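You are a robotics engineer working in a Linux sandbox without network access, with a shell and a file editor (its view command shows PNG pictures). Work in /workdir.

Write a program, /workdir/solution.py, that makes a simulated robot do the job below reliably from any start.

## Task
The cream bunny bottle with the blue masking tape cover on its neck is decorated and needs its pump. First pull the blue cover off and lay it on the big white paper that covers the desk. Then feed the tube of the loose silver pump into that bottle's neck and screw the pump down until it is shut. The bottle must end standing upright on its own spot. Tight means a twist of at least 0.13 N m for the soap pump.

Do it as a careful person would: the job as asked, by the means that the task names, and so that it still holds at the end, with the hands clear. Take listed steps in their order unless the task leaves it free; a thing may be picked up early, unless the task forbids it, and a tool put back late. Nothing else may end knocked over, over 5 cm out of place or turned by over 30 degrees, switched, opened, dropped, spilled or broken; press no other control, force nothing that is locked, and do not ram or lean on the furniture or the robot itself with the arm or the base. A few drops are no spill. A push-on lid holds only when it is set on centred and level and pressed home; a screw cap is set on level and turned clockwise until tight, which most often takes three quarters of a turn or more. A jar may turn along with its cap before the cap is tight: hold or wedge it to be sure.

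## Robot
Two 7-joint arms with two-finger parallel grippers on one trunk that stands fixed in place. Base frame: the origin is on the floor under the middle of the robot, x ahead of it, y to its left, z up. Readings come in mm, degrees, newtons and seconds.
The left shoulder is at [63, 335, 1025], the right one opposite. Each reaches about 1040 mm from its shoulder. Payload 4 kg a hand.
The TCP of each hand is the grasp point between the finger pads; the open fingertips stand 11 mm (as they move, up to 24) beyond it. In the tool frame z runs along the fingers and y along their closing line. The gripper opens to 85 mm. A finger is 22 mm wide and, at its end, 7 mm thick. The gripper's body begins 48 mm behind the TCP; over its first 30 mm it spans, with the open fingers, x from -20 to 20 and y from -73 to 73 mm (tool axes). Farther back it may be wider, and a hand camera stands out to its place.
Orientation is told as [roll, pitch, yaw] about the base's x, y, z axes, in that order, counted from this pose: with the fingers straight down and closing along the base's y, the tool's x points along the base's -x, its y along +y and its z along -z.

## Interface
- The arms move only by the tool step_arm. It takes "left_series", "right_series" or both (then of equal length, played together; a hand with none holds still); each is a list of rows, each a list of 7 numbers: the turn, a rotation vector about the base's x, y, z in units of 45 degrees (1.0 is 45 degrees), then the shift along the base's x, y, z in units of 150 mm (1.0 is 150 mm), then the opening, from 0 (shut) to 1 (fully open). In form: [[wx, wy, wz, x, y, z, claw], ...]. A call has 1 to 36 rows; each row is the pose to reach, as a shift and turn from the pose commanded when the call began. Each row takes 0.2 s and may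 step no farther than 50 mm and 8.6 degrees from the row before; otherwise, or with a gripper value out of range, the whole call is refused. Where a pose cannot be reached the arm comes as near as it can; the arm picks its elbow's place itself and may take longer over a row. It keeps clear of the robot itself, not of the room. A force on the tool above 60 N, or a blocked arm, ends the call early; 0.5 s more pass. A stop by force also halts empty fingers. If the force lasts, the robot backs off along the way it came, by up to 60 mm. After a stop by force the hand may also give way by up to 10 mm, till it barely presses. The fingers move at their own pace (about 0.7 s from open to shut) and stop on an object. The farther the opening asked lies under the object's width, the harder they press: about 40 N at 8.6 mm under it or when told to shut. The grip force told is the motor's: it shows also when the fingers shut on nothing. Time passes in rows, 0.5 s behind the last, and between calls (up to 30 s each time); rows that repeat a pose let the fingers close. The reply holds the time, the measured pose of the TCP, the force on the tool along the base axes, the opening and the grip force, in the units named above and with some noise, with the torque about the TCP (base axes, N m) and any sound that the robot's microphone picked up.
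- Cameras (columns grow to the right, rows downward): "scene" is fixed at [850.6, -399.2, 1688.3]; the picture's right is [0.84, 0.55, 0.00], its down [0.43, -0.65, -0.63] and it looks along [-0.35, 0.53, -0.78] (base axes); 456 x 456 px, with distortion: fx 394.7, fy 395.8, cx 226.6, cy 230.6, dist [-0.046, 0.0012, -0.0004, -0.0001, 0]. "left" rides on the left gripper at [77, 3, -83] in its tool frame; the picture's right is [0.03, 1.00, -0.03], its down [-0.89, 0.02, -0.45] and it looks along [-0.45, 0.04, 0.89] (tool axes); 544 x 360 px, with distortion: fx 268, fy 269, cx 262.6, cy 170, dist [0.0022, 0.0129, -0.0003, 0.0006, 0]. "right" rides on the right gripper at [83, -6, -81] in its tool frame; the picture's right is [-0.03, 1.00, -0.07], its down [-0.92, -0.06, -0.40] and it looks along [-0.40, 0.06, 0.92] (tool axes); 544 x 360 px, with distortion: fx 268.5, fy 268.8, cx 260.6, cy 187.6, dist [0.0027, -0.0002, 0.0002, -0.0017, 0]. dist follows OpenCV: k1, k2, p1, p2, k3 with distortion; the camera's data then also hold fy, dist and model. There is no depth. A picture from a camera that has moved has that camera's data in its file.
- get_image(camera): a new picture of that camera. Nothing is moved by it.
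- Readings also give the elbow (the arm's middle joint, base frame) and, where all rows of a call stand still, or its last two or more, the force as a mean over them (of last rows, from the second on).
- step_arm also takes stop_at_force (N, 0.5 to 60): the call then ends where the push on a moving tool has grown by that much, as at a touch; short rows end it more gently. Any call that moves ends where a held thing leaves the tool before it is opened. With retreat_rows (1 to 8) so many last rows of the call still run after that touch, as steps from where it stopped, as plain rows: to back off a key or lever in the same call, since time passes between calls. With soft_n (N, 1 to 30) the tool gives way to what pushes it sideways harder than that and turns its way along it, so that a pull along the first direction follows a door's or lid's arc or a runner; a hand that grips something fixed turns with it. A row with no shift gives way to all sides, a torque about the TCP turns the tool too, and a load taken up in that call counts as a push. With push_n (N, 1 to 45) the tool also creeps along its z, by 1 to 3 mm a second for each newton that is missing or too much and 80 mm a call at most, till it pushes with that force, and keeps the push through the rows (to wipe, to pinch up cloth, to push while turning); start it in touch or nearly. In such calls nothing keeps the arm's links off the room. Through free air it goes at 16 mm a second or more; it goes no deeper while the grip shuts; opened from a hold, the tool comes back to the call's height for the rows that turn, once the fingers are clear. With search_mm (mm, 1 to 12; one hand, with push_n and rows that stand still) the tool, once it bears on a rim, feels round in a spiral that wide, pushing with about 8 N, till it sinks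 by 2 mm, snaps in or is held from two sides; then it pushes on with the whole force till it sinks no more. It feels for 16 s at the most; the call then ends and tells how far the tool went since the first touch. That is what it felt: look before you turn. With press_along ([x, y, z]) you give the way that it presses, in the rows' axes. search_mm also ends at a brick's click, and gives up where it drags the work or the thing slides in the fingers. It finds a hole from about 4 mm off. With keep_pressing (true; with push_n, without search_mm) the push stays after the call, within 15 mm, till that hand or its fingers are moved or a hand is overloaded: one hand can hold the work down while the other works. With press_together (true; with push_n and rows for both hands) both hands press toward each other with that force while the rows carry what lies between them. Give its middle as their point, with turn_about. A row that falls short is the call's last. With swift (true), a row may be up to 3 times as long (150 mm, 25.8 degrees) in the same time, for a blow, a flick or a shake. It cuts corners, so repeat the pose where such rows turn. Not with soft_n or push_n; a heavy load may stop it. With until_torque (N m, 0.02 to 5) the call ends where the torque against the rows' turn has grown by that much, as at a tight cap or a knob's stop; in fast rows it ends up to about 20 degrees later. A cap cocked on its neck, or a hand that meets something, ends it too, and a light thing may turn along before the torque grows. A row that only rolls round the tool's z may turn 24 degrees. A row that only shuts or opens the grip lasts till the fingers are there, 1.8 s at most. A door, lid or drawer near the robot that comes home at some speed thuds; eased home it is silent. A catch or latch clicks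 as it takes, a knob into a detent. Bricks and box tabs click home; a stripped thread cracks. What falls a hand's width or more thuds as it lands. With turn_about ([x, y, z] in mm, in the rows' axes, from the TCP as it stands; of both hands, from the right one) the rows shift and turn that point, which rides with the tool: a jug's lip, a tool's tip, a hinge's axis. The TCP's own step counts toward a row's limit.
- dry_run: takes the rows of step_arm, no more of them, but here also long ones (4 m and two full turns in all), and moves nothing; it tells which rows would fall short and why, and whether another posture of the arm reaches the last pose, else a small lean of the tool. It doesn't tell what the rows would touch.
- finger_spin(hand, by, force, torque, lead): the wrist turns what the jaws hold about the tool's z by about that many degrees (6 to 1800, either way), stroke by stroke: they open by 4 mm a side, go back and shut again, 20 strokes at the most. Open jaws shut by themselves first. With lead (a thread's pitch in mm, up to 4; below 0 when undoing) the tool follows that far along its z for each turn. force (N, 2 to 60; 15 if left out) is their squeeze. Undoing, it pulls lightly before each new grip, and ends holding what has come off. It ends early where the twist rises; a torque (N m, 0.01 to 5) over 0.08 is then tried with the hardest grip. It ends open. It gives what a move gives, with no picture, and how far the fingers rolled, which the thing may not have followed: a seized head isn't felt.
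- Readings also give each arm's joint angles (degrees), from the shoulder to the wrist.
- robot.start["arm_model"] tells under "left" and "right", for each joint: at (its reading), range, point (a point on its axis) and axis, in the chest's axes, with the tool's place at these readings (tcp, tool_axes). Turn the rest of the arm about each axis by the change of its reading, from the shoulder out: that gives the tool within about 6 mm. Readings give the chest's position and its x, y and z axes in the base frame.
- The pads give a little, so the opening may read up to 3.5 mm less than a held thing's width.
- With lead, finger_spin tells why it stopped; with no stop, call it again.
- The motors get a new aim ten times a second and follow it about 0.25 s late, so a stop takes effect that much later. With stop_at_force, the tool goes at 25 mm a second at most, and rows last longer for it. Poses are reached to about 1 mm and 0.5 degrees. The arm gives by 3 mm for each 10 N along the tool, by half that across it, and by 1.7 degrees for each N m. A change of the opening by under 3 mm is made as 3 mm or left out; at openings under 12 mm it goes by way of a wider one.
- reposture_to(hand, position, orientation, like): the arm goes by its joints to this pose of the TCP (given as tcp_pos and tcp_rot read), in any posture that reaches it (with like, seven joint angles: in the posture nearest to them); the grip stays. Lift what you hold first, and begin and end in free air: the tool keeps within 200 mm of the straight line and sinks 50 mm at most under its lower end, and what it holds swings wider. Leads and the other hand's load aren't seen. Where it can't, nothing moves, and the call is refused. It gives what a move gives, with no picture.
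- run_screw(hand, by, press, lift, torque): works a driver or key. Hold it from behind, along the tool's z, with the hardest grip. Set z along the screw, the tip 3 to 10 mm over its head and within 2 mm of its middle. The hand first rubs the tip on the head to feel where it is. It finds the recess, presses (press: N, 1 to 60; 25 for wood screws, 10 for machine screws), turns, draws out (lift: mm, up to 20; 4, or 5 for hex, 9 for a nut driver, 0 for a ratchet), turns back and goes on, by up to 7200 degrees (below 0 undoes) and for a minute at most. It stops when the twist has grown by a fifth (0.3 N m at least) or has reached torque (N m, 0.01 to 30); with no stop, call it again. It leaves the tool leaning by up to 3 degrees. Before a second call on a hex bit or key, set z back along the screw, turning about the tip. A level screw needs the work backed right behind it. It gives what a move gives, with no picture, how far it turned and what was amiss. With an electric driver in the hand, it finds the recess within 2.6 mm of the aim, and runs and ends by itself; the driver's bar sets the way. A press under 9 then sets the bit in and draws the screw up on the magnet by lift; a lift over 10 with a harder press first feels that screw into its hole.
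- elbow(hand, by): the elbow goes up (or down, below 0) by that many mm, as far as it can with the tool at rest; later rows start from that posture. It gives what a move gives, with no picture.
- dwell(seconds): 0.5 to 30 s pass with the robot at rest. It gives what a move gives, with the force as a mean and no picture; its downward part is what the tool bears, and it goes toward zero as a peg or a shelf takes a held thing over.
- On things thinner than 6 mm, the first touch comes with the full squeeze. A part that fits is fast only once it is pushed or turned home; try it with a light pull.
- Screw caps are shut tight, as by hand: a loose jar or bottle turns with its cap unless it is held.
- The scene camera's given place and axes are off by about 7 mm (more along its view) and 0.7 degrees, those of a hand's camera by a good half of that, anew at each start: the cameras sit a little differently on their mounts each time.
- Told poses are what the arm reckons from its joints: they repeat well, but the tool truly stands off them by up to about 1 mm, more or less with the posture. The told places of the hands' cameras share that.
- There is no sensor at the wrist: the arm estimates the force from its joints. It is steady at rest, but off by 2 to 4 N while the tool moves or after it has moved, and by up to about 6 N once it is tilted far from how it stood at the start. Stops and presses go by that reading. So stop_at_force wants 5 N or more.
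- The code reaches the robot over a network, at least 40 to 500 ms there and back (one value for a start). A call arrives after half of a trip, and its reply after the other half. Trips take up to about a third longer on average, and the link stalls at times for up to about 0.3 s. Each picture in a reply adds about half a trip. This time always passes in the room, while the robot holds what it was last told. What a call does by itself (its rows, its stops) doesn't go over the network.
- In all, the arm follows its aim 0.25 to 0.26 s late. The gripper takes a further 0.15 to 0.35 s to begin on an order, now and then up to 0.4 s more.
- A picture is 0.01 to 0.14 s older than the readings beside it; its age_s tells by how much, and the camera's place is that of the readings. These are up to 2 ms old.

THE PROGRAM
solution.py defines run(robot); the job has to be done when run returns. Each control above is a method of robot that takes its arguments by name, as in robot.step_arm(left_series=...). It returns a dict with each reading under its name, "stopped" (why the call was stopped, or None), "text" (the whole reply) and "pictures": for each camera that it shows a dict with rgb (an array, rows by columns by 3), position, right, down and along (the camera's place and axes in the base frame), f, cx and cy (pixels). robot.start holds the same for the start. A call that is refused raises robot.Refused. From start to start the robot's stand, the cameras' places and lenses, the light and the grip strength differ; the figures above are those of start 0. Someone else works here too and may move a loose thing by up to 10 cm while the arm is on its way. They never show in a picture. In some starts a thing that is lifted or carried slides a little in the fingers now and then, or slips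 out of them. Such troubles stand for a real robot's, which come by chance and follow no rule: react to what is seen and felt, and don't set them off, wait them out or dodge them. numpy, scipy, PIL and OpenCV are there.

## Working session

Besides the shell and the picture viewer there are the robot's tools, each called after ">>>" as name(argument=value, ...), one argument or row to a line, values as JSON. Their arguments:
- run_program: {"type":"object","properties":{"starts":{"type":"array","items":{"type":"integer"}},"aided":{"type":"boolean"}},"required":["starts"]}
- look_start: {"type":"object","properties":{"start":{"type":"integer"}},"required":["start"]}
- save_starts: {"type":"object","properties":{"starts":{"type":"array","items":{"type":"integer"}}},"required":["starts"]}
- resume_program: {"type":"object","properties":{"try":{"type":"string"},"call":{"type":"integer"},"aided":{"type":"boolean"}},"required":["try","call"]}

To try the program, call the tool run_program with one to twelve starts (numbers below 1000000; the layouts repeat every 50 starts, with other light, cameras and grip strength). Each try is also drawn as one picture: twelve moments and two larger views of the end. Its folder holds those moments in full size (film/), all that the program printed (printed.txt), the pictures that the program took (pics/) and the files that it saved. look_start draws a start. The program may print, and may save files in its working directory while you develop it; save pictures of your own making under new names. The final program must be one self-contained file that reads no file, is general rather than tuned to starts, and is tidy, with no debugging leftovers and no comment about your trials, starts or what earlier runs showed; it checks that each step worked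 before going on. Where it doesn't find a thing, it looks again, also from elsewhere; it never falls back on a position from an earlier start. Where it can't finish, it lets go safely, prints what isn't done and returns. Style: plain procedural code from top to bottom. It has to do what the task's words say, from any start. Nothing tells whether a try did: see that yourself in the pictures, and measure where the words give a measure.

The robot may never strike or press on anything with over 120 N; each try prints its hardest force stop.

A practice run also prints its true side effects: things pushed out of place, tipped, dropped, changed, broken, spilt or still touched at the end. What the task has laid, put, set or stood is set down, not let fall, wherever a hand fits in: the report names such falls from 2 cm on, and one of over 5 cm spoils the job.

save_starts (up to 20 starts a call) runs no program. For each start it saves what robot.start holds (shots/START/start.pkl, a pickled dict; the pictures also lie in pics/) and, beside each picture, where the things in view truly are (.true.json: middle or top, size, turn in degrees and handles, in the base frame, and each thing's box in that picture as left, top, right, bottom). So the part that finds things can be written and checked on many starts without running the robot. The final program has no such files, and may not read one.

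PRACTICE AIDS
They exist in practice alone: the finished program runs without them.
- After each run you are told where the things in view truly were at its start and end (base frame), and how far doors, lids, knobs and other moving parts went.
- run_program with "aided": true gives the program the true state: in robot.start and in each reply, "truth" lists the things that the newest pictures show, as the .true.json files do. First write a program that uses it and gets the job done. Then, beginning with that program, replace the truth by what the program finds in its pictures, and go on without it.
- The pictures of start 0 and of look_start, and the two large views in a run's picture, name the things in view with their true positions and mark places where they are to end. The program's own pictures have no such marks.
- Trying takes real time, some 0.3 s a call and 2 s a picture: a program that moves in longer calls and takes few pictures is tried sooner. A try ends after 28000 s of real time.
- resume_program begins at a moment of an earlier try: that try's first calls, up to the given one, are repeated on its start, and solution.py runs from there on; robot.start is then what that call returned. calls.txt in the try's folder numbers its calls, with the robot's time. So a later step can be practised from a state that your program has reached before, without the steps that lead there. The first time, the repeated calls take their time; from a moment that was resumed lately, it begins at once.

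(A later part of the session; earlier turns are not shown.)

```bash
cd /workdir && ls dev runs | head -100 && cat runs/015_start14/log.txt 2>/dev/null | head -80
```

```text
dev:
a1.py
a10.py
a11.py
a12.py
a2.py
a3.py
a4.py
a5.py
a6.py
a7.py
a8.py
a9.py
build.py
cache
cam.py
clutter.png
clutter.py
devlog.py
e1.py
e2.py
e3.py
e4.py
e5.py
e6.py
e7.py
e8.py
kin.py
lib0.py
m0.png
m12.png
m24.png
m36.png
m48.png
mont.py
off.py
p0_head.py
p1_cam.py
p2_cover.py
p3_desk.py
p4_shape.py
p5_arms.py
p6_plan.py
p7_cover.py
p8_pump.py
p9_run.py
sub.py
t.png
tile.py

runs:
002_start1
005_start1
006_start45
007_start45
008_start45
010_start45
011_start45
012_start0
012_start1
012_start10
012_start110
012_start12
012_start14
012_start24
012_start29
012_start40
012_start49
012_start6
012_start9
013_start1
014_start0
014_start1
014_start14
014_start40
015_start14
 right 152.0 [789.2, 40.2, 863.2] [0.0, 44.9, -142.9] F [-0.7, -0.1, -2.2] M [-0.35, -0.17, -0.21] gap 29.9 49.3 q [19.2, 56.0, -8.1, 69.3, -21.7, 12.3, 35.5]
 left 152.0 [792.2, 53.4, 733.8] [-0.3, 67.6, 127.0] F [3.7, 0.0, 1.2] M [-0.22, -0.04, -0.06] gap 62.7 48.4 q [2.9, 76.2, -3.6, 74.9, 64.0, -48.3, -26.0]
    b [797.0, 46.0, 782.0] -89.0 0
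    c [797.0, 46.0, 846.0] -89.0 0
short right 3.0149626863362333 t: 153.2
left_tcp_pos: [792.7, 53.1, 735.7]
left_tcp_rot: [-0.6, 67.9, 126.7]
left_force: [3.0, 0.2, 4.7]
left_wrist_torque: [-0.16, -0.06, -0.01]
left_finger_gap: 62.7
left_gripper_force: 49.2
left_joint angles: [2.9, 76.1, -3.7, 74.9, 63.9, -48.5, -25.9]
left_elbow: [468.2, 314.0, 1126.0]
right_tcp_pos: [789.4, 39.9, 865.4]
right_tcp_rot: [0.2, 44.9, -142.8]
right_force: [0.3, -0.8, -7.4]
right_wrist_torque: [-0.14, -0.3, -0.21]
right_finger_gap: 29.9
right_gripper_force: 48.6
right_joint angles: [19.3, 55.8, -7.9, 69.4, -21.7, 12.4, 35.3]
right_elbow: [389.8, -219.9, 1262.0]
right joints allow a turn about the tool's z of: [240.0, -210.0]
chest position: [-0.1, 0.1, 1024.7]
chest axes: [[1.0, 0.0, 0.0], [0.0, 1.0, 0.0], [0.0, 0.0, 1.0]]
heard: pop
 right 153.2 [789.4, 39.9, 865.4] [0.2, 44.9, -142.8] F [0.3, -0.8, -7.4] M [-0.14, -0.3, -0.21] gap 29.9 48.6 q [19.3, 55.8, -7.9, 69.4, -21.7, 12.4, 35.3]
 left 153.2 [792.7, 53.1, 735.7] [-0.6, 67.9, 126.7] F [3.0, 0.2, 4.7] M [-0.16, -0.06, -0.01] gap 62.7 49.2 q [2.9, 76.1, -3.7, 74.9, 63.9, -48.5, -25.9]
['heard: pop']
    b [797.0, 46.0, 784.0] -89.0 0
    c [797.0, 46.0, 849.0] -89.0 0
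short right 3.736308338453793 t: 154.4
left_tcp_pos: [792.8, 53.1, 736.8]
left_tcp_rot: [-0.6, 67.9, 126.7]
left_force: [3.0, -0.2, 5.4]
left_wrist_torque: [-0.2, -0.09, 0.03]
left_finger_gap: 62.7
left_gripper_force: 47.8
left_joint angles: [2.9, 76.0, -3.7, 74.9, 63.9, -48.5, -25.9]
left_elbow: [468.2, 315.0, 1126.9]
right_tcp_pos: [789.6, 40.1, 867.7]
right_tcp_rot: [0.2, 44.9, -142.8]
right_force: [0.7, -0.2, -9.3]
right_wrist_torque: [-0.15, -0.33, -0.22]
right_finger_gap: 29.9
right_gripper_force: 48.9
right_joint angles: [19.5, 55.6, -7.6, 69.2, -21.6, 12.8, 35.2]
right_elbow: [389.0, -220.0, 1263.0]
right joints allow a turn about the tool's z of: [240.0, -210.0]
chest position: [-0.1, 0.1, 1024.7]
chest axes: [[1.0, 0.0, 0.0], [0.0, 1.0, 0.0], [0.0, 0.0, 1.0]]
 right 154.4 [789.6, 40.1, 867.7] [0.2, 44.9, -142.8] F [0.7, -0.2, -9.3] M [-0.15, -0.33, -0.22] gap 29.9 48.9 q [19.5, 55.6, -7.6, 69.2, -21.6, 12.8, 35.2]
 left 154.4 [792.8, 53.1, 736.8] [-0.6, 67.9, 126.7] F [3.0, -0.2, 5.4] M [-0.2, -0.09, 0.03] gap 62.7 47.8 q [2.9, 76.0, -3.7, 74.9, 63.9, -48.5, -25.9]
    b [798.0, 46.0, 785.0] -89.0 0
    c [798.0, 46.0, 851.0] -89.0 0
short right 3.8807215823863923 t: 155.6
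left_tcp_pos: [793.2, 52.7, 738.0]
left_tcp_rot: [-0.8, 68.0, 126.5]
left_force: [2.4, 0.1, 6.4]
left_wrist_torque: [-0.18, -0.18, -0.05]
left_finger_gap: 62.7
left_gripper_force: 47.9
left_joint angles: [2.9, 75.9, -3.7, 74.9, 63.9, -48.6, -25.9]
left_elbow: [467.9, 315.0, 1128.0]
right_tcp_pos: [789.7, 39.7, 870.6]
right_tcp_rot: [0.3, 44.9, -142.7]
right_force: [0.8, 0.8, -10.0]
right_wrist_torque: [-0.27, -0.35, -0.2]
right_finger_gap: 29.9
right_gripper_force: 48.7
right_joint angles: [19.5, 55.3, -7.5, 69.2, -21.6, 13.0, 35.0]
right_elbow: [386.9, -220.0, 1265.3]
right joints allow a turn about the tool's z of: [240.0, -210.0]
chest position: [-0.1, 0.1, 1024.7]
chest axes: [[1.0, 0.0, 0.0], [0.0, 1.0, 0.0], [0.0, 0.0, 1.0]]
 right 155.6 [789.7, 39.7, 870.6] [0.3, 44.9, -142.7] F [0.8, 0.8, -10.0] M [-0.27, -0.35, -0.2] gap 29.9 48.7 q [19.5, 55.3, -7.5, 69.2, -21.6, 13.0, 35.0]
 left 155.6 [793.2, 52.7, 738.0] [-0.8, 68.0, 126.5] F [2.4, 0.1, 6.4] M [-0.18, -0.18, -0.05] gap 62.7 47.9 q [2.9, 75.9, -3.7, 74.9, 63.9, -48.6, -25.9]
    b [798.0, 45.0, 786.0] -89.0 0
    c [798.0, 46.0, 853.0] -89.0 0
short right 5.000999900019945 t: 156.8
left_tcp_pos: [793.4, 52.6, 738.7]
```

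```bash
cd /workdir/dev && cat build.py devlog.py p0_head.py p1_cam.py p2_cover.py p3_desk.py
```

```text
import glob,sys
src=''.join(open(f).read() for f in sorted(glob.glob('/workdir/dev/p[0-9]_*.py')))
if 'final' in sys.argv: src=''.join(l for l in src.splitlines(True) if not l.rstrip().endswith('#D'))
else: src+=open('/workdir/dev/devlog.py').read()
compile(src,'s','exec'); open('/workdir/solution.py','w').write(src); print(len(src.splitlines()),'lines')


import pickle, traceback, time
DEV = {"truth": {}, "views": [], "t0": time.time()}
np.set_printoptions(precision=2, suppress=True, linewidth=250)
def log(*a):
    with open("log.txt", "a") as f: print(*[round(float(x), 2) if isinstance(x, (float, np.floating)) else x for x in a], file=f)
def dev_truth(r):
    t = r.get("truth") or []
    if isinstance(t, dict): t = t.get("things", [])
    for x in t: DEV["truth"][x["name"]] = x
def dev_start(job): dev_truth(job["now"])
def dev_view(job, camera, reply, view):
    dev_truth(reply)
    log("  view", len(DEV["views"]), camera)
    DEV["views"].append(dict(view, rgb=cv2.imencode(".png", view["rgb"])[1], visible=cv2.imencode(".png", view["visible"])[1], truth=dict(DEV["truth"]), tool=pose(job, "right"), gap=gap(job, "right"), held=job.get("held"), where=traceback.extract_stack()[-3].name))
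def dev_step(job, hands, like=None):
    r = job["now"]; dev_truth(r); T = DEV["truth"]
    for h in hands:
        p, R = pose(job, h)
        log("   ", h[0], r["t"], p - job.get("foot", 0), "az %.1f pt %.1f" % (bearing(R[:, 2]), -np.degrees(np.arcsin(R[2, 2]))), "F", r[h + "_force"], "M", r[h + "_wrist_torque"][2], "gap", r[h + "_finger_gap"], "q", np.round(r[h + "_joint angles"]).astype(int), "" if like is None else np.round(like).astype(int))
    for l in r["text"].split("\n"):
        if l and not l.startswith(("t:", "left_", "right_", "chest", "right joints allow", "left joints allow")): log("      !", l[:300])
def dev_size():
    return DEV["truth"]["soap dispenser bottle"]["size"][2] / 145
def dev_pump(c, A):
    T = DEV["truth"]
    if "soap pump plunger" not in T or "soap pump" not in T: return ""
    a = -unit(T["soap pump plunger"]["axis"]); t = np.array(T["soap pump"]["centre"]) + 52.2 * dev_size() * a
    b = T["soap dispenser bottle"]
    return "| err %s axis err %s yaw %s tilt %s h %.1f pl %s btilt %s byaw %s" % (c - t, np.degrees(A[:, 2] - a), T["soap pump"]["yaw"], T["soap pump"]["tilt"], (t[2] - b["foot_top_z"][0]) / dev_size(), T["soap pump plunger"]["now"], b["tilt"], b["yaw"])
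def dev_mouth(m):
    b = DEV["truth"].get("soap dispenser bottle")
    return "" if not b else "| err %s tilt %s" % (m - [*b["centre"][:2], b["centre"][2] + b["size"][2] / 2], b["tilt"])
def dev_survey(job, views):
    log("survey", job["foot"], job["size"], job["pump"][0] - job["foot"], dev_mouth(job["foot"] + 145 * job["size"] * UP), dev_pump(*job["pump"]), time.time() - DEV["t0"])
def dev_twist(job):
    out = []
    for _ in range(3):
        job["now"] = job["robot"].dwell(seconds=0.5); out.append([twist(job, h) for h in HANDS])
    log("    twist L,R", np.array(out).T.ravel(), job["now"]["left_force"], job["now"]["right_force"])
def dev_crash():
    print(traceback.format_exc()[-600:])
def dev_end(job):
    log("end", job["now"]["t"], time.time() - DEV["t0"])
    pickle.dump({"views": DEV["views"], "job": {k: v for k, v in job.items() if k not in ("robot", "space", "now")}}, open("dev.pkl", "wb"))
"""Uncover the bunny bottle, lay the cover on the paper and screw the pump in.

The left hand steadies the bottle by its foot; the right hand does the work.
Lengths are in mm and angles in degrees, in the base frame unless said otherwise.
The shapes of the things are given for a bottle 145 mm tall and are scaled to the
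size that is measured.
"""
import itertools
import warnings

import cv2
import numpy as np
from scipy import ndimage
from scipy.optimize import least_squares
from scipy.spatial.transform import Rotation

HANDS = ("left", "right")
SIDES = (("left", 1), ("right", -1))
UP = np.array([0.0, 0.0, 1.0])
FINGERS_DOWN = np.diag([-1.0, 1.0, -1.0])
WRIST = 310          # from the wrist to the TCP
REACH = 712          # from the shoulder to the wrist, with the elbow still a little bent
FREE_AIR = 330       # above the desk, clear of all that stands on it
SIDE_PITCH = 20      # of the right hand at the upright collar
COLLAR_BITE = 3      # the pads take the collar this far above its middle

FOOT_WIDTH = 62.5
NECK_TOP = 145
COVER_MIDDLE = 139
COVER_WIDTH = 31
COLLAR_WIDTH = 32
COLLAR_SHUT = 138.5  # height of the collar's middle when screwed down
TUBE_LENGTH = 121    # from the collar's middle
THREAD_LEAD = 3.7


# ---------------------------------------------------------------- geometry

def unit(v):
    v = np.asarray(v, float)
    return v / np.maximum(np.linalg.norm(v, axis=-1, keepdims=True), 1e-9)


def turn(vector):
    return Rotation.from_rotvec(vector, degrees=True).as_matrix()


def level(azimuth):
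    a = np.radians(azimuth)
    return np.stack([np.cos(a), np.sin(a), 0 * a], -1)


def bearing(v):
    return float(np.degrees(np.arctan2(v[1], v[0])))


def attitude(azimuth, pitch, camera_up=True):
    """Tool axes with the fingers toward azimuth, pitched down, closing level."""
    z = level(azimuth) * np.cos(np.radians(pitch)) - UP * np.sin(np.radians(pitch))
    y = level(azimuth + (-90 if camera_up else 90))
    return np.column_stack([np.cross(y, z), y, z])


# ---------------------------------------------------------------- pictures

def make_view(camera, picture, tool=None):
    """An undistorted picture, with a mask of what the open fingers leave visible."""
    lens = np.array([[picture["f"], 0, picture["cx"]],
                     [0, picture.get("fy", picture["f"]), picture["cy"]], [0, 0, 1.0]])
    size = picture["rgb"].shape[1::-1]
    distortion = np.array(picture.get("dist", [0] * 5), float)
    maps = cv2.initUndistortRectifyMap(lens, distortion, None, lens, size, cv2.CV_32FC1)
    rgb = cv2.remap(np.asarray(picture["rgb"], np.uint8), *maps, cv2.INTER_CUBIC,
                    borderMode=cv2.BORDER_REPLICATE)
    view = {"camera": camera, "rgb": rgb, "lens": lens,
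            "eye": np.array(picture["position"], float),
            "axes": np.column_stack([picture[k] for k in ("right", "down", "along")]),
            "visible": np.ones(rgb.shape[:2], np.uint8)}
    if tool is not None:
        for side, box in itertools.product((-1, 1), (((-13, 13), (40, 58), (-30, 14)),
                                                     ((-22, 22), (30, 78), (-60, -22)),
                                                     ((-30, 30), (0, 78), (-70, -45)))):
            corners = np.array(list(itertools.product(*box))) * [1, side, 1]
            outline = project(view, corners @ tool[1].T + tool[0]).astype(np.int32)
            cv2.fillConvexPoly(view["visible"], cv2.convexHull(outline), 0)
    return view


def corrected(view, mounts):
    """The view with the error of its camera's mount taken out."""
    error = mounts[view["camera"]]
    return dict(view, eye=view["eye"] + view["axes"] @ error[:3], axes=view["axes"] @ turn(error[3:]))


def project(view, points):
    q = (points - view["eye"]) @ (view["axes"] @ view["lens"].T)
    return q[..., :2] / np.maximum(q[..., 2:], 1.0)


def rays(view, pixels):
    pixels = np.asarray(pixels, float)
    q = np.concatenate([pixels, np.ones_like(pixels[..., :1])], -1)
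    return unit(q @ (view["axes"] @ np.linalg.inv(view["lens"])).T)


def meeting_point(eyes, directions):
    across = np.eye(3) - directions[:, :, None] * directions[:, None, :]
    return np.linalg.lstsq(across.sum(0), np.einsum("nij,nj->i", across, eyes), rcond=None)[0]


def ray_gaps(a, b, pixels_a, pixels_b):
    """How far matched rays of two views miss each other, in pixels."""
    ra, rb, base = rays(a, pixels_a), rays(b, pixels_b), unit(b["eye"] - a["eye"])
    na, nb = np.cross(base, ra), np.cross(base, rb)
    return a["lens"][0, 0] * (na * rb).sum(1) / np.sqrt((na ** 2 + nb ** 2).sum(1) + 1e-6)


def calibrate(views):
    """Mount errors (shift, turn) of the cameras that make matched features agree."""
    sift = cv2.SIFT_create(1200, contrastThreshold=0.015, enable_precise_upscale=True)
    features = [sift.detectAndCompute(cv2.cvtColor(v["rgb"], cv2.COLOR_RGB2GRAY), v["visible"])
                for v in views]
    pairs = []
    for i, j in itertools.combinations(range(len(views)), 2):
        (spots_i, looks_i), (spots_j, looks_j) = features[i], features[j]
        if min(len(spots_i), len(spots_j)) < 8 or np.linalg.norm(views[i]["eye"] - views[j]["eye"]) < 60:
            continue
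        good = [m for m, other in cv2.BFMatcher().knnMatch(looks_i, looks_j, 2)
                if m.distance < 0.75 * other.distance and spots_i[m.queryIdx].size < 12]
        if len(good) >= 8:
            a = np.array([spots_i[m.queryIdx].pt for m in good])
            b = np.array([spots_j[m.trainIdx].pt for m in good])
            keep = np.abs(ray_gaps(views[i], views[j], a, b)) < 8
            pairs.append((i, j, a[keep], b[keep]))
    cameras = HANDS + ("scene",)
    spread = np.outer([1, 1, 2], [2.5, 2.5, 3.5, 0.3, 0.3, 0.3]).ravel()

    def misfit(x):
        mounts = dict(zip(cameras, (x * spread).reshape(3, 6)))
        moved = [corrected(v, mounts) for v in views]
        return np.concatenate([ray_gaps(moved[i], moved[j], a, b) for i, j, a, b in pairs] + [0.2 * x] * 8)

    x = np.zeros(18)
    for tolerance in (2.0, 0.5):
        x = least_squares(misfit, x, loss="cauchy", f_scale=tolerance, max_nfev=15).x
    return dict(zip(cameras, (x * spread).reshape(3, 6)))


# ---------------------------------------------------------------- the blue cover

def blue_blobs(view):
    """Rays to the whole patches of tape blue in a view, with their widths in radians."""
    hsv = cv2.cvtColor(cv2.GaussianBlur(view["rgb"], (0, 0), 0.7), cv2.COLOR_RGB2HSV)
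    mask = cv2.inRange(hsv, (96, 105, 45), (116, 255, 255))
    count, labels, boxes, _ = cv2.connectedComponentsWithStats(mask)
    blobs = []
    for k in range(1, count):
        left, top, width, height, area = boxes[k]
        whole = left > 0 and top > 0 and left + width < mask.shape[1] and top + height < mask.shape[0]
        if whole and area > 40 and area > 0.3 * max(width, height) ** 2:
            bundle = rays(view, np.argwhere(labels == k)[:, ::-1])
            solid = (bundle @ view["axes"][:, 2]) ** 3 / view["lens"][0, 0] ** 2
            blobs.append((unit(solid @ bundle), 2 * np.sqrt(solid.sum() / np.pi)))
    return blobs


def find_cover(views, needed=2, slack=1):
    """The middle of the blue thing of the cover's size that most views agree on, or None."""
    seen = [(v["eye"], ray, width) for v in views for ray, width in blue_blobs(v)]
    if len(seen) < needed:
        return None
    eyes, directions, widths = (np.array(column) for column in zip(*seen))
    best = np.zeros(len(seen), bool)
    for pair in map(list, itertools.combinations(range(len(seen)), 2)):
        if directions[pair[0]] @ directions[pair[1]] < 0.985:
            offsets = meeting_point(eyes[pair], directions[pair]) - eyes
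            ranges = (offsets * directions).sum(1)
            misses = np.linalg.norm(np.cross(offsets, directions), axis=1)
            agree = (misses < slack * (2 + 0.006 * ranges)) & (np.abs(widths * ranges - 33) < 8)
            if agree.sum() > best.sum():
                best = agree
    return meeting_point(eyes[best], directions[best]) if best.sum() >= needed else None
def cover_at_height(view, expected):
    """The cover's middle from one view, given its height; the one nearest to where it is expected."""
    found = []
    for ray, width in blue_blobs(view):
        distance = (expected[2] - view["eye"][2]) / min(ray[2], -0.05)
        if abs(width * distance - 33) < 9:
            found.append(view["eye"] + distance * ray)
    return min(found, key=lambda place: np.linalg.norm(place - expected), default=None)


# ---------------------------------------------------------------- the desk and what stands on it

def from_above(view, image, corner, cell, shape):
    """The image laid onto a level grid (rows along x, columns along y); NaN where unseen."""
    steps = np.column_stack([[0, cell, 0], [cell, 0, 0], corner - view["eye"]])
    return cv2.warpPerspective(image, view["lens"] @ view["axes"].T @ steps, shape[::-1],
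                               flags=cv2.INTER_LINEAR | cv2.WARP_INVERSE_MAP, borderValue=[np.nan] * 4)


def tones(view, blur=0.8):
    """Log brightness, redness and greenness of a view; NaN behind the fingers."""
    logs = np.log(cv2.GaussianBlur(view["rgb"].astype(np.float32), (0, 0), blur) + 20)
    image = logs @ np.float32([[1 / 3, 1, -1], [1 / 3, 0, 2], [1 / 3, -1, -1]])
    image[view["visible"] == 0] = np.nan
    return image


def find_desk_height(views, cover):
    """The height at which the grain of the desk lines up best in all views."""
    images = [tones(v)[..., 0].copy() for v in views]
    heights = cover[2] - np.arange(115.0, 175.0)
    scores = []
    for z in heights:
        total, own = 0, 0
        for view, image in zip(views, images):
            flat = from_above(view, image, np.array([cover[0] - 330, cover[1] - 450, z]), 2, (170, 380))
            slope = np.nan_to_num(np.dstack([cv2.Sobel(flat, -1, 1, 0), cv2.Sobel(flat, -1, 0, 1)]))
            slope /= np.sqrt((slope ** 2).sum(2, keepdims=True) + 0.01)
            total, own = total + slope, own + (slope ** 2).sum()
        scores.append((total ** 2).sum() - own)
    k = int(np.clip(np.argmax(scores), 1, len(scores) - 2))
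    before, peak, after = scores[k - 1:k + 2]
    return heights[k] - np.clip((after - before) / (4 * peak - 2 * before - 2 * after), -1, 1)


def middle(stack):
    """The median along the first axis, leaving out NaN."""
    known = np.isfinite(stack).sum(0, keepdims=True)
    return np.take_along_axis(np.sort(stack, 0), known // 2, 0)[0]


def match_exposures(views, corner, cell, shape):
    """The views' tones, shifted to agree on wood and on paper, and their common plan."""
    images = [tones(v, 1.2) for v in views]
    flats = np.array([from_above(v, image, corner, cell, shape) for v, image in zip(views, images)])
    for _ in range(2):
        plan = middle(flats)
        divide = np.nanpercentile(plan[..., 0], [10, 90]).mean()
        for flat, image in zip(flats, images):
            wood = (plan[..., 0] < divide) & (flat[..., 0] < divide)
            paper = (plan[..., 0] > divide) & (flat[..., 0] > divide)
            if min(wood.sum(), paper.sum()) > 50:
                dark, light = np.median(flat[wood, 0]), np.median(flat[paper, 0])
                low, high = np.median((plan - flat)[wood], 0), np.median((plan - flat)[paper], 0)
                for each in (flat, image):
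                    each += low + (high - low) * np.clip((each[..., :1] - dark) / (light - dark), 0, 1)
    return images, middle(flats)


def paper_depths(lightness, offsets):
    """How far inside the sheet's edges each cell lies; offsets count from a point on the sheet."""
    def edge(outward, strip):
        strip = strip & (outward > 0)
        gains = np.cumsum(np.bincount(outward[strip].astype(int), lightness[strip]))
        return np.argmax(gains) - outward

    sheets = []
    for angle in range(-25, 26):
        ahead, aside = offsets @ level(angle), offsets @ level(angle + 90)
        band = (ahead > 0) & (ahead < 250)
        sheets.append(np.minimum.reduce([edge(-ahead, np.abs(aside) < 280), edge(aside, band), edge(-aside, band)]))
    return max(sheets, key=lambda depths: lightness[depths > 0].sum())


def map_desk(views, foot):
    """A plan of the desk round the bottle's foot: heights of things, and the bare paper."""
    corner, cell, shape = foot - [460, 600, 0], 4, (190, 290)
    places = corner + cell * np.dstack([*np.indices(shape), np.zeros(shape)])
    images, plan = match_exposures(views, corner, cell, shape)
    lightness = np.nan_to_num(np.sign(plan[..., 0] - np.nanpercentile(plan[..., 0], [10, 90]).mean()) - 0.5)
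    depths = paper_depths(lightness, places - foot)

    bare = plan.copy()
    for ground, tolerance in ((depths > 6, 0.35), (depths < -6, 0.45)):
        usual = np.nanmedian(plan[ground], 0)
        odd = ground & (np.linalg.norm((plan - usual) * [1, 0.6, 1.5], axis=2) > tolerance)
        patches, _ = ndimage.label(odd)
        floor = np.isin(patches, patches[:8])
        bare[odd & ~floor] = usual
    layers = []
    for view, image in zip(views, images):
        steps = np.column_stack([[0, cell, 0], [cell, 0, 0], corner - view["eye"]])
        expected = cv2.warpPerspective(bare, view["lens"] @ view["axes"].T @ steps, image.shape[1::-1],
                                       borderValue=[np.nan] * 4)
        surprise = np.nan_to_num(np.linalg.norm(image - expected, axis=2), nan=0.1).clip(0, 0.5)
        layers.append(np.dstack([image, surprise + 0 * image[..., 0]]))

    # A point is filled where the views agree on it better than they agree with the bare desk.
    heights = np.zeros(shape, np.float32)
    for height in range(10, 275, 8):
        stack = np.array([from_above(v, layer, corner + height * UP, cell, shape) for v, layer in zip(views, layers)])
        count = np.isfinite(stack[..., 0]).sum(0)
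        scatter = np.nansum(np.linalg.norm(stack[..., :3] - middle(stack[..., :3]), axis=3).clip(0, 0.5), 0)
        evidence = np.nansum(stack[..., 3], 0) / np.maximum(count, 6) - scatter / np.maximum(count - 1, 1)
        heights[ndimage.gaussian_filter(evidence, 1) > 0.11] = height
    # Flat tops come out with a cone on them, which no view can see behind.
    flattened = cv2.morphologyEx(heights, cv2.MORPH_OPEN, cv2.getStructuringElement(cv2.MORPH_ELLIPSE, (13, 13)))
    heights = np.where((flattened > 80) & (heights < flattened + 50), flattened, heights)

    shade = np.nan_to_num(plan)
    marks = np.linalg.norm(cv2.GaussianBlur(shade, (0, 0), 1) - cv2.GaussianBlur(shade, (0, 0), 2.5), axis=2) > 0.02
    room = cell * ndimage.distance_transform_edt(~((marks & (depths > 30)) | (heights > 0)))
    return {"corner": corner, "cell": cell, "places": places, "heights": heights, "room": np.minimum(room, depths), "paper": depths,
            "plan": plan,  #D
            }
```

```bash
cd /workdir/dev && cat p4_shape.py p5_arms.py p6_plan.py
```

```text
# ---------------------------------------------------------------- fitting shapes to edges

# Rods (from, to, radius). The pump counts from the middle of its collar, with its
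# spout along x and its head up z; the bottle counts from the middle of its mouth.
COLLAR = [((0, 0, -7.5), (0, 0, 7.5), 15.4)]
HEAD = [((0, 0, 7.5), (0, 0, 14), 6.3), ((0, 0, 14), (0, 0, 30), 3.5),
        ((0, 0, 30), (0, 0, 37), 10), ((0, 0, 37), (0, 0, 42), 10.8)]
SPOUT = [((10, 0, 37), (48, 0, 37), 2.8)]
TUBE = [((0, 0, -22), (0, 0, -7.5), 4.8), ((0, 0, -121), (0, 0, -22), 2.25)]
PUMP = COLLAR + HEAD + SPOUT + TUBE
NECK = [((0, 0, -16), (0, 0, 0), 12.5), ((0, 0, -0.1), (0, 0, 0), 9.5)]


def edge_field(view):
    """Edge strength (0 to 1) times the cosine and sine of twice the edge's normal angle."""
    if "edges" not in view:
        image = tones(view, 0.7) * np.float32([1, 0.6, 0.4])
        gx, gy = cv2.Sobel(image, -1, 1, 0), cv2.Sobel(image, -1, 0, 1)
        field = np.dstack([(gx * gx - gy * gy).sum(2), (2 * gx * gy).sum(2)])
        view["edges"] = np.nan_to_num(field / ((gx * gx + gy * gy).sum(2, keepdims=True) + 0.06))
    return view["edges"]


def outline(rods, eye):
    """Points and tangents of the sides and rims of rods that an eye can see."""
    points, tangents = [], []
    for start, end, radius in rods:
        axis, length = unit(end - start), np.linalg.norm(end - start)
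        side = np.cross(axis, eye - start)
        front, sine = unit(np.cross(side, axis)), min(1.0, radius / np.linalg.norm(side))
        for sign in (-1, 1):
            line = np.linspace(start, end, int(length / 1.5) + 2)[1:-1]
            points.append(line + radius * (sine * front + sign * np.sqrt(1 - sine ** 2) * unit(side)))
            tangents.append(np.tile(axis, (len(line), 1)))
        if radius > 6:
            spokes = level(np.linspace(0, 360, int(4 * radius), endpoint=False)) @ [front, unit(side), axis]
            points += [start + radius * spokes, end + radius * spokes]
            tangents += [np.cross(axis, spokes)] * 2
    points, tangents = np.vstack(points), np.vstack(tangents)
    sight = points[:, None] + unit(eye - points)[:, None] * np.geomspace(1, 130, 30)[:, None]
    clear = np.ones(len(points), bool)
    for start, end, radius in rods:
        along = (sight - start) @ unit(end - start)
        within = ((sight - start) ** 2).sum(2) - along ** 2 < (radius - 0.15) ** 2
        clear &= ~(within & (along > 0) & (along < np.linalg.norm(end - start))).any(1)
    return points[clear], tangents[clear]


def edge_support(views, rods, size, place, axes, changes=np.zeros((1, 6)), blur=0.3):
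    """How well the pictures show the outline, for each small change (shift, turn) of its pose."""
    rods = [(np.multiply(a, size), np.multiply(b, size), radius * size) for a, b, radius in rods]
    total, count = np.zeros(len(changes)), 0
    for view in views:
        points, tangents = (each @ axes.T for each in outline(rods, (view["eye"] - place) @ axes))
        pixels = project(view, place + points)
        shown = ndimage.map_coordinates(view["visible"], pixels.T[::-1], order=0) > 0
        if shown.any():
            du, dv = unit(project(view, place + points + tangents) - pixels)[shown].T
            moved = place + changes[:, None, :3] + points[shown] @ turn(-changes[:, 3:])
            softness = max(0.6, blur * view["lens"][0, 0] / np.linalg.norm(place - view["eye"]))
            found = cv2.remap(cv2.GaussianBlur(edge_field(view), (0, 0), softness),
                              project(view, moved).astype(np.float32), None, cv2.INTER_LINEAR)
            total += found[..., 0] @ (dv * dv - du * du) - found[..., 1] @ (2 * du * dv)
        count += max(shown.sum(), 0.5 * len(shown), 1)
    return total / count


def fit_shape(views, rods, size, place, axes, shifts=(), turns=()):
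    """The pose, within about the given shifts and turns, that the pictures support best."""
    freedoms = np.array([[*s, 0, 0, 0] for s in shifts] + [[0, 0, 0, *t] for t in turns], float)
    random = np.random.default_rng(0)
    state, spread = np.zeros(len(freedoms)), np.eye(len(freedoms))
    for blur in np.geomspace(2.0, 0.3, 10):
        steps = random.multivariate_normal(0 * state, spread, 500)
        merit = edge_support(views, rods, size, place, axes, steps @ freedoms, blur)
        best = steps[np.argsort(merit - 0.003 * ((state + steps) ** 2).sum(1))[-30:]]
        step, spread = best[-10:].mean(0), 0.2 * spread + np.atleast_2d(np.cov(best.T))
        state, place, axes = state + step, place + (step @ freedoms)[:3], turn((step @ freedoms)[3:]) @ axes
    return place, axes, edge_support(views, rods, size, place, axes)[0]


def lying_axes(azimuth, side):
    """Axes of the pump lying with its tube toward azimuth and its spout to the left (1) or right (-1)."""
    z = unit(0.02 * UP - level(azimuth))
    y = unit(np.cross(z, level(azimuth + 90 * side) - 0.2 * UP))
    return np.column_stack([np.cross(y, z), y, z])


def fit_lying_pump(views, size, place, axes, slack):
    """The lying pump's pose, and how sure it is that all its parts are there."""
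    place, axes, _ = fit_shape(views, PUMP, size, place, axes, slack * np.eye(3)[:2], [slack * UP])
    parts = [edge_support(views, part, size, place, axes)[0] for part in (COLLAR, HEAD, SPOUT, TUBE)]
    return place, axes, float(np.prod(np.maximum(parts, 0.02)) ** 0.25)


def find_lying_pump(views, size, centre, span):
    """Search the desk within span of centre for the pump's outline, in every direction."""
    cell, count = 2.0, int(span)
    corner = centre + [-span, -span, 15.3 * size]
    field, seen = 0, 0
    for view in views:
        flat = from_above(view, tones(view), corner, cell, (count, count)) * np.float32([1, 0.6, 0.4])
        gx, gy = cv2.Sobel(flat, -1, 0, 1), cv2.Sobel(flat, -1, 1, 0)
        edges = ((gx + 1j * gy) ** 2).sum(2) * (1 / ((gx * gx + gy * gy).sum(2) + 0.15))
        field, seen = field + np.nan_to_num(edges), seen + np.isfinite(edges)
    padded = (count + 80, count + 80)
    spectrum = np.fft.fft2(field / np.maximum(seen, 0.4 * len(views)), padded)
    best, poses = np.zeros((count, count)), np.zeros((count, count, 2))
    for azimuth, side in itertools.product(range(0, 360, 5), (-1, 1)):
        axes, match = lying_axes(azimuth, side), 1
        for part in (COLLAR + HEAD, SPOUT, TUBE):
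            rods = [(np.multiply(a, size), np.multiply(b, size), radius * size) for a, b, radius in part]
            points, tangents = (each @ axes.T for each in outline(rods, 500 * UP @ axes))
            stencil = np.zeros(padded, complex)
            np.add.at(stencil, tuple(np.rint(-points.T[:2] / cell).astype(int)), -(tangents @ [1, -1j, 0]) ** 2)
            match = match * np.maximum(np.fft.ifft2(spectrum * np.fft.fft2(stencil)).real[:count, :count] / len(points), 0.02)
        poses[match > best] = azimuth, side
        best = np.maximum(best, match)
    peaks = np.argwhere(best == ndimage.maximum_filter(best, 9))
    peaks = peaks[np.argsort(-best[tuple(peaks.T)])[:3]]
    fits = [fit_lying_pump(views, size, corner + [i * cell, j * cell, 0], lying_axes(*poses[i, j]), 2.5) for i, j in peaks]
    return max(fits, key=lambda fit: fit[2])


# ---------------------------------------------------------------- moving the arms

def require(condition, trouble):
    if not condition:
        raise RuntimeError(trouble)


def pose(job, hand):
    turned = Rotation.from_euler("xyz", job["now"][hand + "_tcp_rot"], degrees=True).as_matrix()
    return np.array(job["now"][hand + "_tcp_pos"], float), turned @ FINGERS_DOWN


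def gap(job, hand):
    return job["now"][hand + "_finger_gap"]


def look(job, camera):
    reply = job["robot"].get_image(camera=camera)
    view = make_view(camera, reply["pictures"][camera], pose(job, camera) if camera in HANDS else None)
    dev_view(job, camera, reply, view)  #D
    return corrected(view, job["mounts"]) if "mounts" in job else view


def follow(job, paths, **options):
    """Lead hands through lists of poses; gives the reason if they were stopped."""
    origins = {hand: pose(job, hand) for hand in paths}
    for first in range(0, max(map(len, paths.values())), 36):
        series = {}
        for hand, path in paths.items():
            place, axes = origins[hand]
            series[hand + "_series"] = [
                np.r_[Rotation.from_matrix(a @ axes.T).as_rotvec(degrees=True) / 45, (p - place) / 150,
                      job["opening"][hand] / 85].tolist() for p, a in path[first:first + 36]]
            origins[hand] = path[:first + 36][-1]
        job["now"] = job["robot"].step_arm(**series, **options)
        dev_step(job, paths)  #D
        if job["now"]["stopped"]:
            return job["now"]["stopped"]
    return None


def glide(job, goals, pace=40, **options):
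    """Move hands straight to their poses, by at most pace a row."""
    legs, rows = {}, 1
    for hand, (place, axes) in goals.items():
        here, held = pose(job, hand)
        shift, swing = place - here, Rotation.from_matrix(axes @ held.T).as_rotvec(degrees=True)
        legs[hand] = here, held, shift, swing
        rows = max(rows, int(np.ceil(max(np.linalg.norm(shift), 5.5 * np.linalg.norm(swing)) / pace)))
    shares = np.arange(1, rows + 1) / rows
    return follow(job, {hand: [(here + k * shift, turn(k * swing) @ held) for k in shares]
                        for hand, (here, held, shift, swing) in legs.items()}, **options)


def move(job, hand, place, axes=None, **options):
    return glide(job, {hand: (place, pose(job, hand)[1] if axes is None else axes)}, **options)


def nudge(job, hand, shift, **options):
    return move(job, hand, pose(job, hand)[0] + shift, **options)


def arrive(job, hand, place, axes=None, **options):
    """Move through free air, and insist on getting there."""
    for _ in range(2):
        require(not move(job, hand, place, axes, **options), f"the {hand} hand met something")
        if np.linalg.norm(pose(job, hand)[0] - place) < 2:
            return
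    require(np.linalg.norm(pose(job, hand)[0] - place) < 5, f"the {hand} hand cannot reach its place")


def grip(job, hand, opening):
    job["opening"][hand] = opening
    follow(job, {hand: [pose(job, hand)] * 3})
    return gap(job, hand)


def chain(job, hand, joints):
    """Tool places and axes, and the joints' points and axes, for rows of joint angles."""
    model = job["model"][hand]
    turned, shift = np.tile(np.eye(3), (len(joints), 1, 1)), job["chest"]
    points, axles = [], []
    for point, axle, angles in zip(np.array(model["point"]), unit(model["axis"]), (joints - model["at"]).T):
        points.append(turned @ point + shift)
        axles.append(turned @ axle)
        turned = turned @ turn(angles[:, None] * axle)
        shift = points[-1] - turned @ point
    return (turned @ model["tcp"] + shift, turned @ np.transpose(model["tool_axes"]),
            np.stack(points, 1), np.stack(axles, 1))


def solve_joints(job, hand, place, axes, joints):
    """Joint angles for a pose from rows of guesses, the third joint kept; and their misfits."""
    joints = np.array(joints, float)
    for _ in range(40):
        places, turned, points, axles = chain(job, hand, joints)
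        error = np.hstack([(place - places) / 300, Rotation.from_matrix(axes @ turned.transpose(0, 2, 1)).as_rotvec()])
        rates = np.concatenate([np.cross(axles, places[:, None] - points) / 300, axles], 2)
        rates[:, 2] = 0
        step = (rates @ np.linalg.solve(rates.transpose(0, 2, 1) @ rates + 1e-3 * np.eye(6), error[..., None]))[..., 0]
        joints += np.degrees(step / np.maximum(1, np.abs(step).max(1, keepdims=True) / 0.4))
    return (joints + 180) % 360 - 180, np.linalg.norm(error, axis=1)


def best_posture(job, hand, place, axes):
    """Joint angles with the elbow up, the wrist untwisted and room to every limit."""
    guesses = list(itertools.product([10], [20], [0, -15, 15, -30, 30], [90], [-70, 0, 70], [-50, 50], [-150, 0, 150]))
    joints, misfit = solve_joints(job, hand, place, axes, guesses)
    low, high = np.transpose(job["model"][hand]["range"])
    margin = np.minimum(joints - low, high - joints).min(1)
    return joints[np.argmin(1e4 * misfit + 20 * np.maximum(0, 8 - margin) + np.abs(joints) @ [0.5, 0, 2, 0, 0.5, 0, 0])]


def overreach(job, hand, place, axes):
    """The level shift by which a pose lies beyond the arm's easy reach."""
    arm = place - WRIST * axes[:, 2] - job["chest"] - job["model"][hand]["point"][1]
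    flat = arm * [1, 1, 0]
    return unit(flat) * max(0, np.linalg.norm(flat) - np.sqrt(max(REACH ** 2 - arm[2] ** 2, 0)))


def raised(job, hand, place, axes, height):
    place = place + max(0, height - place[2]) * UP
    return place - overreach(job, hand, place, axes)


def swing_over(job, hand, place, axes, height):
    """Go by the joints, at the given height, to above a pose, in the posture that suits it."""
    now = np.array(job["now"][hand + "_joint angles"])
    goal = solve_joints(job, hand, raised(job, hand, place, axes, height), axes, [best_posture(job, hand, place, axes)])[0][0]
    stages = np.linspace(now, goal, int(np.abs(goal - now).max() / 70) + 2)[1:]
    for joints, spot, turned in zip(stages, *chain(job, hand, stages)[:2]):
        job["now"] = job["robot"].reposture_to(
            hand=hand, position=raised(job, hand, spot, turned, height).tolist(), like=joints.tolist(),
            orientation=Rotation.from_matrix(turned @ FINGERS_DOWN).as_euler("xyz", degrees=True).tolist())
        dev_step(job, [hand], joints)  #D
        require(not job["now"]["stopped"] or "left the" in job["now"]["stopped"], f"the {hand} arm met something")


def rise(job, hand, load=0):
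    """Lift the hand, and what hangs from it by load, above everything on the desk."""
    move(job, hand, raised(job, hand, *pose(job, hand), job["foot"][2] + FREE_AIR + load))


def travel(job, hand, place, axes, load=0):
    rise(job, hand, load)
    swing_over(job, hand, place, axes, job["foot"][2] + FREE_AIR + load)
    arrive(job, hand, place, axes)


# ---------------------------------------------------------------- looking round and finding room

# Balls (x, y, z, radius) in the tool frame that fill a hand, its camera and the wrist.
HAND_BALLS = np.array(
    [(0, side * y, z, radius) for side in (-1, 1) for y, z, radius in ((36, -10, 13), (48, -45, 20), (45, -75, 22), (25, -310, 50))]
    + [(x, side * 20, z, radius) for side in (-1, 1) for x, z, radius in ((-38, -104, 18), (-38, -122, 18), (62, -168, 28))]
    + [(0, 0, -z, 47) for z in range(105, 340, 30)] + [(88, 0, -102, 30)], float)


def survey(job):
    """Look at the desk from many sides, true up the cameras and find the bottle."""
    height = job["chest"][2] + 215
    glide(job, {hand: (raised(job, hand, *pose(job, hand), height), pose(job, hand)[1]) for hand in HANDS})
    glide(job, {hand: (np.array([450, side * 200, height]), attitude(0, 75, False)) for hand, side in SIDES})
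    views = [look(job, hand) for hand in HANDS]
    for ahead, aside, azimuth in ((560, 280, 0), (620, 170, 0), (560, 280, -35), (560, 280, 35)):
        for hand, side in SIDES:
            swing_over(job, hand, np.array([ahead, side * aside, height]), attitude(azimuth - 18 * side, 38), height)
        views += [look(job, camera) for camera in HANDS + ("scene",)]
        cover = find_cover(views, needed=3, slack=3)
        if cover is not None:
            break
    require(cover is not None, "no bottle with a blue cover is to be seen")

    views += look_round(job, cover)
    job["mounts"] = calibrate(views)
    views = [corrected(view, job["mounts"]) for view in views]
    cover = find_cover(views, needed=3)
    require(cover is not None, "the views of the blue cover do not agree")
    job["foot"] = np.array([cover[0], cover[1], find_desk_height(views, cover)])
    job["size"] = (cover[2] - job["foot"][2]) / COVER_MIDDLE
    job["desk"] = map_desk(views, job["foot"])
    job["space"] = free_space(job)
    job["pump"] = find_lying_pump(views, job["size"], job["foot"] - [80, 80, 0], 320)[:2]
    dev_survey(job, views)  #D


def look_round(job, centre):
    """Views from both hands as they circle high above a point."""
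    views = []
    for back, aside, up, azimuth, pitch in ((220, 140, 315, 30, 55), (380, 170, 350, 8, 32), (360, 450, 340, 40, 30),
                                            (230, 330, 320, 5, 55), (130, 450, 280, 60, 32), (80, 240, 260, 45, 45)):
        for hand, side in SIDES:
            place = centre + [-back, side * aside - 60, up]
            swing_over(job, hand, place, attitude(-side * azimuth, pitch), place[2])
            views.append(look(job, hand))
    return views


def free_space(job):
    """Distances to the nearest standing thing, the bottle aside, on a grid above the desk."""
    desk = job["desk"]
    heights = np.where(np.linalg.norm(desk["places"] - job["foot"], axis=2) > 70, desk["heights"], 0)
    levels = np.arange(0, 360, desk["cell"])
    return desk["cell"] * ndimage.distance_transform_edt(np.maximum(levels, 35) > heights[..., None])


def crowding(job, hand, poses, mind_bottle=False):
    """A cost that grows as the hand, in these poses, nears other things or the end of its reach."""
    balls = np.array([place + HAND_BALLS[:, :3] @ axes.T for place, axes in poses])
    cells = (balls - job["desk"]["corner"]) / job["desk"]["cell"]
    clear = ndimage.map_coordinates(job["space"], np.moveaxis(cells, -1, 0), order=1, cval=200)
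    if mind_bottle:
        offsets = balls - job["foot"]
        beside = np.linalg.norm(offsets[..., :2], axis=2) - 42 * job["size"]
        clear = np.minimum(clear, np.maximum(beside, offsets[..., 2] - NECK_TOP * job["size"]))
    lack = max(0, 30 - (clear - HAND_BALLS[:, 3]).min())
    return 0.1 * lack ** 2 + 30 * max(np.linalg.norm(overreach(job, hand, *each)) for each in poses)


def way_in(job, hand, place, axes, back):
    """Poses along the way down from free air and then along the fingers to a place."""
    hover = place - back * axes[:, 2]
    above = raised(job, hand, hover, axes, job["foot"][2] + FREE_AIR)
    return [(spot, axes) for spot in (*np.linspace(above, hover, 5), *np.linspace(hover, place, 4))]
```

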